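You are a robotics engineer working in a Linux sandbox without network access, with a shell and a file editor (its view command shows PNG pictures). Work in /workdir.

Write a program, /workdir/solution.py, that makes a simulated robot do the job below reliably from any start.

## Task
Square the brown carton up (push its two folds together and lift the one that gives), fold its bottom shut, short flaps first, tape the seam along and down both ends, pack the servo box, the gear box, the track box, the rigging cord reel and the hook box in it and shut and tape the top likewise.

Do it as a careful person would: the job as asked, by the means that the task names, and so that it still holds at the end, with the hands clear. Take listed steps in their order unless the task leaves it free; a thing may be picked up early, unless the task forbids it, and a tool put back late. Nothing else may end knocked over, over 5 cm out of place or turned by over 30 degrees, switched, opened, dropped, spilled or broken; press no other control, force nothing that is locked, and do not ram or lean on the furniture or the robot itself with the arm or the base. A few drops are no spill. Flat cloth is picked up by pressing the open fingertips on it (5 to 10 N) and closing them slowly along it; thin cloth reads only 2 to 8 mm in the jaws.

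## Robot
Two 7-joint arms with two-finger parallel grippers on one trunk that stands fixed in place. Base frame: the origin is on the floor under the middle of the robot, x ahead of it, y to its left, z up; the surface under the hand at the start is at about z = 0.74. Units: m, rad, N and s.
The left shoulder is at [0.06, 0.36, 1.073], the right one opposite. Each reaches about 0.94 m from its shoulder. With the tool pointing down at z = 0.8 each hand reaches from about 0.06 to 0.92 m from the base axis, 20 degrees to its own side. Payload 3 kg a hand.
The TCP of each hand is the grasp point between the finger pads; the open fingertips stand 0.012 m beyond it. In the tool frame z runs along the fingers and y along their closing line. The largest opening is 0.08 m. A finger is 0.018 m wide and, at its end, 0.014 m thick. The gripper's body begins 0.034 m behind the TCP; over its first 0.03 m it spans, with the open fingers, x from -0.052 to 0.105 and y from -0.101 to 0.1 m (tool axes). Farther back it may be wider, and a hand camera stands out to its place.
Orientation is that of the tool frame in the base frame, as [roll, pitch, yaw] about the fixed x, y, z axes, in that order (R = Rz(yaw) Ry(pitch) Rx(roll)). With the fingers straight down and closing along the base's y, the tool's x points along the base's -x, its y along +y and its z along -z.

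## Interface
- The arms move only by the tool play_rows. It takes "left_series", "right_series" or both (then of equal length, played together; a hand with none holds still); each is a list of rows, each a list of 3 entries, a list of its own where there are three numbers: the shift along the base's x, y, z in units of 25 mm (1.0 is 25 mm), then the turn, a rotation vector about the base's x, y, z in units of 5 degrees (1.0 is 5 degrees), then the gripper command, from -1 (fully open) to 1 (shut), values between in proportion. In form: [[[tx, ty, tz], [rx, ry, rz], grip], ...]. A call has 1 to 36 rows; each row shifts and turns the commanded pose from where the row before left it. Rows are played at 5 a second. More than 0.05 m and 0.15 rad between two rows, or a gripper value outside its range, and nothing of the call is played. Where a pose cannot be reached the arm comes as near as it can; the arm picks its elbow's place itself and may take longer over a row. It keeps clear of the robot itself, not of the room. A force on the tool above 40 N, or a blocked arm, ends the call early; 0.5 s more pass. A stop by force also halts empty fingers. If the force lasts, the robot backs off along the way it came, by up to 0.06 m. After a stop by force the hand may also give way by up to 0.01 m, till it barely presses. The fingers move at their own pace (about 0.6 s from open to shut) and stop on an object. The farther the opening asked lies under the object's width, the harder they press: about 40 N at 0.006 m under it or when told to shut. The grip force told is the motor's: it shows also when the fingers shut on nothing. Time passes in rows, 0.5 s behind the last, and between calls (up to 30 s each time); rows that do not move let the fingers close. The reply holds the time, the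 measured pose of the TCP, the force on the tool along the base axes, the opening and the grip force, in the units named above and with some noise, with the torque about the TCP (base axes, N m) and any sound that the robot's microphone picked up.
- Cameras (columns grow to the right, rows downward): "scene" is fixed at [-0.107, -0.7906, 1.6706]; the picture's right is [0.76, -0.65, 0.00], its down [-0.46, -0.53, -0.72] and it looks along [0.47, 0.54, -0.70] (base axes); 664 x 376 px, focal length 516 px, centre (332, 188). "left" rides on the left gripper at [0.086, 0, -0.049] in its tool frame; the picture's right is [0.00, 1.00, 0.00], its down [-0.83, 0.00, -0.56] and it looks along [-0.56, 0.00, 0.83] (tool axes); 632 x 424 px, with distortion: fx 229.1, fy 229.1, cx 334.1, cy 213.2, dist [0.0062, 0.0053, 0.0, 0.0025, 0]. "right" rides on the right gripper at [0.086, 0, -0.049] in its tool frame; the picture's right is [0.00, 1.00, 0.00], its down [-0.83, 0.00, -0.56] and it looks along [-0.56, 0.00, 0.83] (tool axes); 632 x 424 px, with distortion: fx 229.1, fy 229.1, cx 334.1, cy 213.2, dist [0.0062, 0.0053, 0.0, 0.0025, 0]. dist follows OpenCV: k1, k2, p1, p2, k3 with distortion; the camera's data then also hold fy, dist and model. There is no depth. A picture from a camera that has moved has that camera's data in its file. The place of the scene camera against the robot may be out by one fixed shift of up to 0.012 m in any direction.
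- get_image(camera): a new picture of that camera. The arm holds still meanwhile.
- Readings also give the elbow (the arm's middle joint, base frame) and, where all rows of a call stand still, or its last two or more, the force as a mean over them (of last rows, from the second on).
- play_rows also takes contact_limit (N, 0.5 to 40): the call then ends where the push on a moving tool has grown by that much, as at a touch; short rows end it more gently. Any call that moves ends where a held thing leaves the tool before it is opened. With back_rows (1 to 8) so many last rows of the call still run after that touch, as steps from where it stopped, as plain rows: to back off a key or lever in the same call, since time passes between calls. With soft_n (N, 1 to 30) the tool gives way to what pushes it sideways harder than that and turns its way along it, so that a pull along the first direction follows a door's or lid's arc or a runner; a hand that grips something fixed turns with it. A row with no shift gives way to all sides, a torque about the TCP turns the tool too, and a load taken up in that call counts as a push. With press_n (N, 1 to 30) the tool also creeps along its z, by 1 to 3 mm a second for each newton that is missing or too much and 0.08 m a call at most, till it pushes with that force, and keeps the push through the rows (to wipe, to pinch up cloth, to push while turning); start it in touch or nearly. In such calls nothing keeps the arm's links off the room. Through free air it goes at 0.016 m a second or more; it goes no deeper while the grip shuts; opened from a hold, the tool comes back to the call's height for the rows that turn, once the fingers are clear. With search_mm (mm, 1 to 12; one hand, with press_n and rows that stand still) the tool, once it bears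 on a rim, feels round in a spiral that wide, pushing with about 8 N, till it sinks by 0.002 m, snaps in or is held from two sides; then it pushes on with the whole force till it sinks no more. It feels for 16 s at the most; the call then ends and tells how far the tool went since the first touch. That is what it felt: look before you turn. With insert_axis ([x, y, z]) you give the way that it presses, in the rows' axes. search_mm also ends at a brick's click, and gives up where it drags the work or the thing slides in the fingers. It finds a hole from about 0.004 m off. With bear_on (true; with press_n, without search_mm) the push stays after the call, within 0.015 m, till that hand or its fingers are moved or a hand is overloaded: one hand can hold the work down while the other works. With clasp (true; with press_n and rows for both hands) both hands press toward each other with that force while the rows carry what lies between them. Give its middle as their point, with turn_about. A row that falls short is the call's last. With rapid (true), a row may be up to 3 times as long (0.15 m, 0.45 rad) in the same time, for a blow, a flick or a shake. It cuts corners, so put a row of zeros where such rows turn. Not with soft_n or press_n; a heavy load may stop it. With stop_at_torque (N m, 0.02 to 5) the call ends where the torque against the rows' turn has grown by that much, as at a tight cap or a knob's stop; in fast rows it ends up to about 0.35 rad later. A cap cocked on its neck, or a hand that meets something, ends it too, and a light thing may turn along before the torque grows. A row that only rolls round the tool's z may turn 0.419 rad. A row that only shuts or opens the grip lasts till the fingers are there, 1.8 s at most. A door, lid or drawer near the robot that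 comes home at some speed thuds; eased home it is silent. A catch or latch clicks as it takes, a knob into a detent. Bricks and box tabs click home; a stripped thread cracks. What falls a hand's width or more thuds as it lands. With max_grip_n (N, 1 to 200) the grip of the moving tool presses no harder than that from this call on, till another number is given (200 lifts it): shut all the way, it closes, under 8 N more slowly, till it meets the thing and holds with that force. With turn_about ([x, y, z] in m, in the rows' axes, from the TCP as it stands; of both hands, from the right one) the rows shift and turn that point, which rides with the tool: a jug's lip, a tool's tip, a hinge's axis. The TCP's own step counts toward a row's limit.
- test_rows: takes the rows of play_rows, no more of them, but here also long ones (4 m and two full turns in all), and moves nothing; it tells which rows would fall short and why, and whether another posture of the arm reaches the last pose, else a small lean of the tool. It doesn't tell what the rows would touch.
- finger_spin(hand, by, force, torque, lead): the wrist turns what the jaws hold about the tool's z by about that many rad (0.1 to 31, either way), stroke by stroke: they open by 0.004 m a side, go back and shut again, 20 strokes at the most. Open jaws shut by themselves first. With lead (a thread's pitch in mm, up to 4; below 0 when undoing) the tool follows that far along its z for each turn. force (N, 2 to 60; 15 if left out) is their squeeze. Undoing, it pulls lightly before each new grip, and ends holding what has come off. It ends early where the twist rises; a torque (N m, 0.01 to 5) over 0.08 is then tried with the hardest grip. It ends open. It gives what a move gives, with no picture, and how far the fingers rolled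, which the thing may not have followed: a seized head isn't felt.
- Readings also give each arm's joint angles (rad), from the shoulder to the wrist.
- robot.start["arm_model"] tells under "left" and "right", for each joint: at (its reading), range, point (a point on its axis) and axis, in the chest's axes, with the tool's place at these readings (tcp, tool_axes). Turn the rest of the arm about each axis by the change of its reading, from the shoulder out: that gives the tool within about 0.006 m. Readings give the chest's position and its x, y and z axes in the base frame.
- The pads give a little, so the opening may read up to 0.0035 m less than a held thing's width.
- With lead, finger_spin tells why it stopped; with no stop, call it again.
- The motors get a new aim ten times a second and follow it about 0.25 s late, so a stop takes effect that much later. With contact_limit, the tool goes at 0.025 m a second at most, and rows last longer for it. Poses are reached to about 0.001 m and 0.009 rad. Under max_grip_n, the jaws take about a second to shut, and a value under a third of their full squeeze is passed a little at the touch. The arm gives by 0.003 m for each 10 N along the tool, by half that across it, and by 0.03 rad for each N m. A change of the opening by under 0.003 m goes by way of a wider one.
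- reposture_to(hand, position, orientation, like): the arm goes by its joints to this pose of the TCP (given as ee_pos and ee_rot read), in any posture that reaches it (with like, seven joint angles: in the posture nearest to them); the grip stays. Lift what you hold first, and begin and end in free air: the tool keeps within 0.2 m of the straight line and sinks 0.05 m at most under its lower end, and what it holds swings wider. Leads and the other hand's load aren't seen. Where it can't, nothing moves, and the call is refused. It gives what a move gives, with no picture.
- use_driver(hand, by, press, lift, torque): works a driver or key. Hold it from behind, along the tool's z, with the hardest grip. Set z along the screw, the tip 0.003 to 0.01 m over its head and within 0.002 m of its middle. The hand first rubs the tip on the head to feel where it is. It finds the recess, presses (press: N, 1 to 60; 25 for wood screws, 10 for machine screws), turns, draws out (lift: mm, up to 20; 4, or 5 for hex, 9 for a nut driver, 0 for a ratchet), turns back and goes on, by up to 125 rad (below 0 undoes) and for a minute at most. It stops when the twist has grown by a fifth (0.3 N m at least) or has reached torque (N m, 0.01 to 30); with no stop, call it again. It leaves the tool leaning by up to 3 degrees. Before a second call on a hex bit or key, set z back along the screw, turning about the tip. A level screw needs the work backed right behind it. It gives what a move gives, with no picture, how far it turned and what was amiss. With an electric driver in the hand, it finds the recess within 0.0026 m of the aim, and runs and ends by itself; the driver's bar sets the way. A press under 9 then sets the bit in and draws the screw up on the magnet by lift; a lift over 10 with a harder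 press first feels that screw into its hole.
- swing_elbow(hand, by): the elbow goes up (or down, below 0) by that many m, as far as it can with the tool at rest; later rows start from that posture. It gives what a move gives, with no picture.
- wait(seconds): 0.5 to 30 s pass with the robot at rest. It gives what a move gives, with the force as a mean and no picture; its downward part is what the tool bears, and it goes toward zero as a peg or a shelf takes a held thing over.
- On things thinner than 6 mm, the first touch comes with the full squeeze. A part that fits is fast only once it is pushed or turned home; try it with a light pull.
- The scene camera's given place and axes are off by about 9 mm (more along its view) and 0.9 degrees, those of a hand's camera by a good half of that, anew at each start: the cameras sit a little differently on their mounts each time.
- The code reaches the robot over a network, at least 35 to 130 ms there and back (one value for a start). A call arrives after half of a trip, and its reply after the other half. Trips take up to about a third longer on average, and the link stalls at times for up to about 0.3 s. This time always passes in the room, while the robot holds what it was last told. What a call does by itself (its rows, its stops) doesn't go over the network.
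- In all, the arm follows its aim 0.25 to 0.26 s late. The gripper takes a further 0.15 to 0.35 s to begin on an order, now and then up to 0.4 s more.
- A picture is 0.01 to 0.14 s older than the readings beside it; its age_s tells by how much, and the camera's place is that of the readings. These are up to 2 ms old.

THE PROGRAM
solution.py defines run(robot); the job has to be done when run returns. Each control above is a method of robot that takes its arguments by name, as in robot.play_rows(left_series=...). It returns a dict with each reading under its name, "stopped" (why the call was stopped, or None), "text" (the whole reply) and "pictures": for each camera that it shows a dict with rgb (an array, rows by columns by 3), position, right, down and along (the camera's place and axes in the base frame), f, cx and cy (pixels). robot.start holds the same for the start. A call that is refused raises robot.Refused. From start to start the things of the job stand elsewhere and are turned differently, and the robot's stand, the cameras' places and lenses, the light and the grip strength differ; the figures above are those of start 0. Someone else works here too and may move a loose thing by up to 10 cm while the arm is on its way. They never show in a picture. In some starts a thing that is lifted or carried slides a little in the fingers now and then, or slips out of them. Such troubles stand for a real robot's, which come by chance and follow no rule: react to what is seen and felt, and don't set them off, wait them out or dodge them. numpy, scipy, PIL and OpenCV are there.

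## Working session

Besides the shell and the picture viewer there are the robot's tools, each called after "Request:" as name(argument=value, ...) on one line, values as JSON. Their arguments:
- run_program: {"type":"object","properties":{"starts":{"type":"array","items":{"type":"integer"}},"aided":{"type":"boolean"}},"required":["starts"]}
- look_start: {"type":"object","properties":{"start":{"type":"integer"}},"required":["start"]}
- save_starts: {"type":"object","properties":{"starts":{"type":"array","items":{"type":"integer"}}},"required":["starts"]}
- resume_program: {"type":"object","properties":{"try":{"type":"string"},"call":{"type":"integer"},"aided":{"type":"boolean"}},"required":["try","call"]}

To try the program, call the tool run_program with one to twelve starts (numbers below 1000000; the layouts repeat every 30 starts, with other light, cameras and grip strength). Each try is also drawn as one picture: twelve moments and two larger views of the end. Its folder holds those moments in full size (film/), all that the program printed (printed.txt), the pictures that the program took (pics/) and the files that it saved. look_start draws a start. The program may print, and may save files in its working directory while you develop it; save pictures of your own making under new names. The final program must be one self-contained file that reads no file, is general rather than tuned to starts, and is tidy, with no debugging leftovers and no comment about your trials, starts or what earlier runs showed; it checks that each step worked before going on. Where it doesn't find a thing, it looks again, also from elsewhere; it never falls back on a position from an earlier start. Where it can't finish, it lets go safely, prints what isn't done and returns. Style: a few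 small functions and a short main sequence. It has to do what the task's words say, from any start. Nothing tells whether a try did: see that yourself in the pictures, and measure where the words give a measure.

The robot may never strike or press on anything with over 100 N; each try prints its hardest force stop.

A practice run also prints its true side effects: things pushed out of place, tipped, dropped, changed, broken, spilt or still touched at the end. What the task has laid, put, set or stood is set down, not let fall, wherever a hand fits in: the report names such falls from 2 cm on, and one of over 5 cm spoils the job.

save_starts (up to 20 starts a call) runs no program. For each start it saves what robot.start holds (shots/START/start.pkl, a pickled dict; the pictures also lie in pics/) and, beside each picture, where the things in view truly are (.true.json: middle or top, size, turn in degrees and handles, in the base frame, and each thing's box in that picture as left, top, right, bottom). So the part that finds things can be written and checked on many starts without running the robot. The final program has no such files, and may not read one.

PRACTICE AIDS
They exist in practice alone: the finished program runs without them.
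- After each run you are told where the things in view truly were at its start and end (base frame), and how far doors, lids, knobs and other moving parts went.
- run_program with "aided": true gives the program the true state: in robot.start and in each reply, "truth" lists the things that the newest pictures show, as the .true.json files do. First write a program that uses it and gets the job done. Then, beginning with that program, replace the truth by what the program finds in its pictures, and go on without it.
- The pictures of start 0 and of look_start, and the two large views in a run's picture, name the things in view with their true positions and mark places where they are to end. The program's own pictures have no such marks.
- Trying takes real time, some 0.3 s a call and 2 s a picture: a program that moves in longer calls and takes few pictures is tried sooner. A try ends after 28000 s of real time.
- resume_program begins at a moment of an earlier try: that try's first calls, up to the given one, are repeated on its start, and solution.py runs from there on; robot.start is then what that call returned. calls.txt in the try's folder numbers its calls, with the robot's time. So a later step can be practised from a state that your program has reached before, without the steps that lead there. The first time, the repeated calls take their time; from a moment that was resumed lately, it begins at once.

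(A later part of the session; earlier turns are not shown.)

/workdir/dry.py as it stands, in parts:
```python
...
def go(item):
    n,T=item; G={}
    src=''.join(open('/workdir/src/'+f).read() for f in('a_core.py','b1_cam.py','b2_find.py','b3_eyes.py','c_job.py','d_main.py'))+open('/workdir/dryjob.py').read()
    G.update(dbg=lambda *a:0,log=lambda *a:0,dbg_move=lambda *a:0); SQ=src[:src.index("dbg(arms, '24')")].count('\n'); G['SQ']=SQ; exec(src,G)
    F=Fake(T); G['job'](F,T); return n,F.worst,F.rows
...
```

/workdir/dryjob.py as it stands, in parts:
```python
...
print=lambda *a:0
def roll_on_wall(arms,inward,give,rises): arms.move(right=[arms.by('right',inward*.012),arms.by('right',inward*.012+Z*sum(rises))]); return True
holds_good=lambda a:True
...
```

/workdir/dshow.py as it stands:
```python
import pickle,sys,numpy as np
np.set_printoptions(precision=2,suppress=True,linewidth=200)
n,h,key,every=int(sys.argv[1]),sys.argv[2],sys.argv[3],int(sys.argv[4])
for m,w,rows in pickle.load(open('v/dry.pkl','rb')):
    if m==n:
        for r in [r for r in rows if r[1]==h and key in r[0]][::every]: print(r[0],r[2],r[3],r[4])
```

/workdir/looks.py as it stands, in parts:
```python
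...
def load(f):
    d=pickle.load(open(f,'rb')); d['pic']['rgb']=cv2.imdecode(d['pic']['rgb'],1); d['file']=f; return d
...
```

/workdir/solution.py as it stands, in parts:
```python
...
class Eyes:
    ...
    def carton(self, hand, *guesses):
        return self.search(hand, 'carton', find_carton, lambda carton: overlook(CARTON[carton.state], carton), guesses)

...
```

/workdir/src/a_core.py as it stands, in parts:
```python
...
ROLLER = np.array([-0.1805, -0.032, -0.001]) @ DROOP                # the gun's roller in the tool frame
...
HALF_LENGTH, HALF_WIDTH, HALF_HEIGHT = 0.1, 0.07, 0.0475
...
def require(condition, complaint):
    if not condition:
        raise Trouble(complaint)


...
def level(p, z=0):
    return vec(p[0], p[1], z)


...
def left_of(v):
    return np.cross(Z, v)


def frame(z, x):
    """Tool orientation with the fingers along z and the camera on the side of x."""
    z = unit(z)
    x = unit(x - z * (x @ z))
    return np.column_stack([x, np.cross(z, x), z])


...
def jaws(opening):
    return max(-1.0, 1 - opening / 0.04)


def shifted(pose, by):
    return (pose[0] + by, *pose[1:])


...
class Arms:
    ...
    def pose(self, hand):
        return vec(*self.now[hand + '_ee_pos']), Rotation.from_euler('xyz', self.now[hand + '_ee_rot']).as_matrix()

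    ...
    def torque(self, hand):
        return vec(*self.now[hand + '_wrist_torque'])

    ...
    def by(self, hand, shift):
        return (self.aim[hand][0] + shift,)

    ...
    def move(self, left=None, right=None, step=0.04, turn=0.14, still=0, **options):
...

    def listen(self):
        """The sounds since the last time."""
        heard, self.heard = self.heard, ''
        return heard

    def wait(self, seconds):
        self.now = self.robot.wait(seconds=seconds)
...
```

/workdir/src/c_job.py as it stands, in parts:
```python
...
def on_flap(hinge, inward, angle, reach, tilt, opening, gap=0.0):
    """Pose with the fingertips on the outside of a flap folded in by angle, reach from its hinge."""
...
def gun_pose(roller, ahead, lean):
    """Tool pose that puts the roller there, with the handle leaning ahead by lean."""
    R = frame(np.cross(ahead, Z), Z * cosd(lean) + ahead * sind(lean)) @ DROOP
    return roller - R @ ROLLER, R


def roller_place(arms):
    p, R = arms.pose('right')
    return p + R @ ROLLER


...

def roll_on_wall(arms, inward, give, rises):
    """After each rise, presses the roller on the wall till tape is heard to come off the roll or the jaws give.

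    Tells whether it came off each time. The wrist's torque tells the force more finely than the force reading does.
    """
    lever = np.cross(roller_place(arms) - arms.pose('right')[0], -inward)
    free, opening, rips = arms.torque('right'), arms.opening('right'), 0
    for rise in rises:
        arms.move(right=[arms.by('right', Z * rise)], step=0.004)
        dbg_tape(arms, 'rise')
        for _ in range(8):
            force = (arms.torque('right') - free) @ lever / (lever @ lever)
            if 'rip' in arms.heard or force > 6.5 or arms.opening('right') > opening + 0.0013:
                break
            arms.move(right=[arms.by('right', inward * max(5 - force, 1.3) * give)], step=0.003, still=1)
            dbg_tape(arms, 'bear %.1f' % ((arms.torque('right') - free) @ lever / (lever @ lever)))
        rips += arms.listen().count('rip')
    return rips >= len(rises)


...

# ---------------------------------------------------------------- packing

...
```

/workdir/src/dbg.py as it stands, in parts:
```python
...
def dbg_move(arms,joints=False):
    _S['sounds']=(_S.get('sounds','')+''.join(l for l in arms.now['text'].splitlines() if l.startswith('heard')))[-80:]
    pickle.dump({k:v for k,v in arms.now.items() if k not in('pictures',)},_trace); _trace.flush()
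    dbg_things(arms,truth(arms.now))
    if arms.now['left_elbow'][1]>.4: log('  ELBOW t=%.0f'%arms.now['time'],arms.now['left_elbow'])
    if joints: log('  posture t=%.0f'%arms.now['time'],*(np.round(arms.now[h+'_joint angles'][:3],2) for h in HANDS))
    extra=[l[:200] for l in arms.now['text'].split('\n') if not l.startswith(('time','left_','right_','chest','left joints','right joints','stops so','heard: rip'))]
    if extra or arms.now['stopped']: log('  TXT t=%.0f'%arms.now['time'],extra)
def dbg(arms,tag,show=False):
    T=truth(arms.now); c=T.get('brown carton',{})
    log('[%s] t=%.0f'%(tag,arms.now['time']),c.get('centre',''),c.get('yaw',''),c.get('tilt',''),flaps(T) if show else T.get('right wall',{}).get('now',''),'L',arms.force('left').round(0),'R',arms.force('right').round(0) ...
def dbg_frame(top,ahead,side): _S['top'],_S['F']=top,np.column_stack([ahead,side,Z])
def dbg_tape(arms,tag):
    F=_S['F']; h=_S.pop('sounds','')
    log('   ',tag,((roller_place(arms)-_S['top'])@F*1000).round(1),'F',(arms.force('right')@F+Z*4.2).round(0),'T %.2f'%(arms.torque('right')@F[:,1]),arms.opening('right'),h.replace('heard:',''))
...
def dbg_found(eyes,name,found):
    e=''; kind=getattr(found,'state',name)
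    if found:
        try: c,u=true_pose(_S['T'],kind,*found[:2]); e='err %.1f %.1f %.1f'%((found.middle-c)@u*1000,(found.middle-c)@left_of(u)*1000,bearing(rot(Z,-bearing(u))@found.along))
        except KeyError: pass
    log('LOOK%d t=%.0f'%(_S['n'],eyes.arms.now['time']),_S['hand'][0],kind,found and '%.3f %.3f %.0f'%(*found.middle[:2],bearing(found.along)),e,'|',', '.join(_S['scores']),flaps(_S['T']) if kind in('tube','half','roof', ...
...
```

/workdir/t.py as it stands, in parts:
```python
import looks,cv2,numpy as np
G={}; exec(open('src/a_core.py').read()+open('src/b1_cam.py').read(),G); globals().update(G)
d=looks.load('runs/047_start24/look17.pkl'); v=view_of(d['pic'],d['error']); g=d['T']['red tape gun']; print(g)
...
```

```bash
cd /workdir && python3 - <<'E'
import pickle,numpy as np
res=pickle.load(open('v/dry.pkl','rb'))
for n,w,rows in res: print(n,round(w[' upturn']['Rfold'],2),round(w[' gun tape_seam']['Rfold'],2),round(w[' square_up']['gun'],3),end=' | ')
E
echo; python3 dshow.py 28 right upturn 6 | cut -c1-120
```

```text
0 0.27 0.17 0.021 | 9 0.04 0.22 0.013 | 12 0.55 0.33 0.019 | 20 0.79 0.33 0.02 | 14 0.93 0.29 0.021 | 17 0.45 0.24 0.017 | 22 0.99 0.27 0.044 | 24 0.08 0.17 -0.001 | 26 0.66 0.23 0.008 | 28 -0.02 0.17 0.015 | 
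 upturn [ 0.56 -0.44  1.11] [-0.11 -0.15 -0.06  2.14  0.06  1.17 -0.08] [ 0.09 -0.37  1.4 ]
 upturn [ 0.48 -0.36  1.07] [-0.1  -0.41 -0.05  2.55  0.52  0.97  0.37] [ 0.01 -0.36  1.4 ]
 upturn [ 0.41 -0.29  1.02] [ 0.08 -0.72  0.06  3.01  1.21  0.55  0.71] [-0.09 -0.37  1.36]
 upturn [ 0.4  -0.27  0.97] [ 0.2  -0.57  0.08  3.01  1.73  0.4   0.4 ] [-0.04 -0.37  1.38]
 upturn [ 0.4  -0.27  0.94] [ 0.17 -0.43  0.1   2.98  1.95  0.43  0.15] [ 0.   -0.36  1.39]
 upturn [ 0.4  -0.27  0.91] [ 0.12 -0.3   0.12  2.95  2.09  0.48 -0.04] [ 0.04 -0.35  1.4 ]
 upturn [ 0.4  -0.27  0.88] [ 0.08 -0.17  0.12  2.92  2.21  0.54 -0.21] [ 0.08 -0.35  1.4 ]
 upturn [ 0.41 -0.26  0.86] [ 0.09 -0.09  0.14  2.88  2.3   0.56 -0.3 ] [ 0.11 -0.34  1.4 ]
 upturn [ 0.41 -0.25  0.87] [ 0.11 -0.13  0.16  2.88  2.29  0.54 -0.25] [ 0.1  -0.34  1.4 ]
 upturn [ 0.45 -0.24  0.92] [ 0.07 -0.14  0.04  2.75  1.35  0.74  0.73] [ 0.1  -0.35  1.4 ]
 upturn [ 0.48 -0.23  0.93] [ 0.01  0.08 -0.02  2.45  1.01  1.15  1.17] [ 0.17 -0.36  1.38]
 upturn [ 0.52 -0.22  0.91] [-0.02  0.4  -0.02  2.12  0.92  1.5   1.47] [ 0.26 -0.37  1.33]
 upturn [ 0.53 -0.22  0.87] [-0.05  0.64 -0.01  1.93  0.91  1.66  1.63] [ 0.31 -0.37  1.28]
```

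Request:
run_program(starts=[24,28], aided=true)

```text
start 24: the program ran to its end; ended at 717 s after 310 calls; force stops 0; side effects: none; picture: runs/054_start24/film.png
truly, at the start (base frame, m): brown carton middle [0.506, -0.093, 0.742], turned -104.0 degrees; servo box middle [0.452, 0.184, 0.759], turned -87.0 degrees; brown carton inside top [0.468, -0.083, 0.813], turned -104.0 degrees; gear box middle [0.451, 0.084, 0.758], turned -96.0 degrees; track box middle [0.362, 0.178, 0.76], turned -94.0 degrees; rigging cord reel middle [0.361, 0.076, 0.76], turned 89.0 degrees; hook box middle [0.539, 0.118, 0.761], turned -85.0 degrees; yellow duster middle [0.585, 0.359, 0.756]; brown carton back wall middle [0.472, -0.229, 0.751], turned to 178.0 degrees (shut 90.0, open 0.0); brown carton back top flap middle [0.551, -0.249, 0.751], turned to 0.0 degrees (shut 90.0, open 0.0); brown carton right wall middle [0.464, -0.258, 0.744], turned to 2.0 degrees (shut 90.0, open 0.0); blue bench towel middle [0.445, 0.39, 0.756]; brown carton back bottom flap middle [0.393, -0.209, 0.751], turned to 0.0 degrees (shut 90.0, open 0.0); brown carton right top flap middle [0.539, -0.277, 0.744], turned to -0.0 degrees (shut 90.0, open 0.0); brown carton right bottom flap middle [0.389, -0.239, 0.744], turned to -0.0 degrees (shut 90.0, open 0.0); leaflet middle [0.75, -0.175, 0.873], turned -90.0 degrees
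truly, at the end (base frame, m): brown carton middle [0.469, -0.065, 0.856], turned -145.0 degrees; servo box middle [0.452, 0.184, 0.759], turned -87.0 degrees; brown carton inside top [0.51, -0.123, 0.896], turned -145.0 degrees; gear box middle [0.451, 0.084, 0.758], turned -96.0 degrees; track box middle [0.362, 0.178, 0.76], turned -94.0 degrees; rigging cord reel middle [0.361, 0.076, 0.76], turned 89.0 degrees; hook box middle [0.539, 0.118, 0.761], turned -85.0 degrees; red tape gun middle [0.466, -0.436, 0.775], turned -1.0 degrees; brown carton left bottom flap middle [0.564, -0.086, 0.898], turned to 89.9 degrees (shut 90.0, open 0.0); brown carton back bottom flap middle [0.53, -0.153, 0.902], turned to 89.5 degrees (shut 90.0, open 0.0); brown carton front bottom flap middle [0.489, -0.094, 0.902], turned to 90.2 degrees (shut 90.0, open 0.0); brown carton left wall middle [0.593, -0.066, 0.856], turned to 89.8 degrees (shut 90.0, open 0.0); brown carton back wall middle [0.55, -0.183, 0.856], turned to 90.2 degrees (shut 90.0, open 0.0); brown carton right bottom flap middle [0.455, -0.161, 0.898], turned to 89.9 degrees (shut 90.0, open 0.0); tape gun board middle [0.458, -0.436, 0.743], turned -91.0 degrees; yellow duster middle [0.585, 0.359, 0.756]
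truly, parts that move: brown carton back wall turns from 90 (shut) to 0 (open) degrees: 178 at the start, 45 to 178 on the way, 90.2 at the end; brown carton back top flap turns from 90 (shut) to 0 (open) degrees: 0 at the start, -0.7 to 2.1 on the way, 1.1 at the end; brown carton right wall turns from 90 (shut) to 0 (open) degrees: 2 at the start, 2 to 135 on the way, 89.8 at the end; brown carton back bottom flap turns from 90 (shut) to 0 (open) degrees: 0 at the start, -0.2 to 90 on the way, 89.5 at the end; brown carton right top flap turns from 90 (shut) to 0 (open) degrees: -0 at the start, -0 to -0 on the way, -0 at the end; brown carton right bottom flap turns from 90 (shut) to 0 (open) degrees: -0 at the start, -0 to 134.5 on the way, 89.9 at the end; brown carton left bottom flap turns from 90 (shut) to 0 (open) degrees: 0 at the start, 0 to 134.3 on the way, 89.9 at the end; brown carton left wall turns from 90 (shut) to 0 (open) degrees: 2 at the start, 2 to 135 on the way, 89.8 at the end
Mishap: the tape did not run off all the way
Mishap: the tape did not run off all the way
Mishap: the tape did not run off all the way
Mishap: three tries at making the carton "taped" went wrong
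Not done: taping its bottom, packing it, folding its top, taping its top

start 28: the program ran to its end; ended at 1143 s after 456 calls; force stops 0; side effects: none; picture: runs/054_start28/film.png
truly, at the start (base frame, m): brown carton middle [0.488, -0.033, 0.742], turned -106.0 degrees; servo box middle [0.455, 0.245, 0.759], turned -86.0 degrees; brown carton inside top [0.45, -0.022, 0.813], turned -106.0 degrees; gear box middle [0.455, 0.145, 0.758], turned -95.0 degrees; track box middle [0.365, 0.237, 0.76], turned -93.0 degrees; rigging cord reel middle [0.365, 0.135, 0.76], turned 90.0 degrees; hook box middle [0.542, 0.18, 0.761], turned -84.0 degrees; yellow duster middle [0.585, 0.409, 0.756]; blue bench towel middle [0.445, 0.44, 0.756]; brown carton back top flap middle [0.527, -0.19, 0.751], turned to 0.0 degrees (shut 90.0, open 0.0); brown carton back wall middle [0.449, -0.167, 0.751], turned to 178.0 degrees (shut 90.0, open 0.0); leaflet middle [0.751, -0.137, 0.873], turned -88.0 degrees; goods board middle [0.45, 0.195, 0.743], turned -90.0 degrees; brown carton right wall middle [0.44, -0.196, 0.744], turned to 2.0 degrees (shut 90.0, open 0.0); brown carton front top flap middle [0.566, -0.056, 0.742], turned to 0.0 degrees (shut 90.0, open 0.0); brown carton left top flap middle [0.571, -0.026, 0.748], turned to 0.0 degrees (shut 90.0, open 0.0)
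truly, at the end (base frame, m): brown carton middle [0.45, -0.03, 0.787], turned 39.0 degrees; red tape gun middle [0.457, -0.394, 0.775], turned 17.0 degrees; brown carton right top flap middle [0.547, -0.043, 0.829], turned to 89.9 degrees (shut 90.0, open 0.0); goods board middle [0.45, 0.195, 0.743], turned -90.0 degrees; tape gun board middle [0.454, -0.403, 0.743], turned -75.0 degrees; brown carton front top flap middle [0.473, -0.057, 0.833], turned to 90.2 degrees (shut 90.0, open 0.0); brown carton right wall middle [0.575, -0.021, 0.787], turned to 89.9 degrees (shut 90.0, open 0.0); blue club t-shirt middle [0.605, -0.665, 0.771]; yellow duster middle [0.585, 0.409, 0.756]; brown carton back top flap middle [0.519, -0.113, 0.833], turned to 89.6 degrees (shut 90.0, open 0.0)
truly, parts that move: brown carton back top flap turns from 90 (shut) to 0 (open) degrees: 0 at the start, -0.4 to 89.9 on the way, 89.6 at the end; brown carton back wall turns from 90 (shut) to 0 (open) degrees: 178 at the start, 45 to 178 on the way, 90.1 at the end; brown carton right wall turns from 90 (shut) to 0 (open) degrees: 2 at the start, 2 to 135 on the way, 89.9 at the end; brown carton front top flap turns from 90 (shut) to 0 (open) degrees: 0 at the start, -0.1 to 90.3 on the way, 90.2 at the end; brown carton left top flap turns from 90 (shut) to 0 (open) degrees: 0 at the start, -1.4 to 134.7 on the way, 89.9 at the end; brown carton left wall turns from 90 (shut) to 0 (open) degrees: 2 at the start, 2 to 135 on the way, 89.9 at the end; brown carton left bottom flap turns from 90 (shut) to 0 (open) degrees: 0 at the start, 0 to 134.3 on the way, 89.7 at the end; brown carton front bottom flap turns from 90 (shut) to 0 (open) degrees: 0 at the start, 0 to 90.4 on the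 way, 90 at the end
Mishap: stopped in row 7 (left hand): the held thing left the tool; the commanded pose is now the measured one
Mishap: the tape did not run off all the way
The carton is packed and taped.
```

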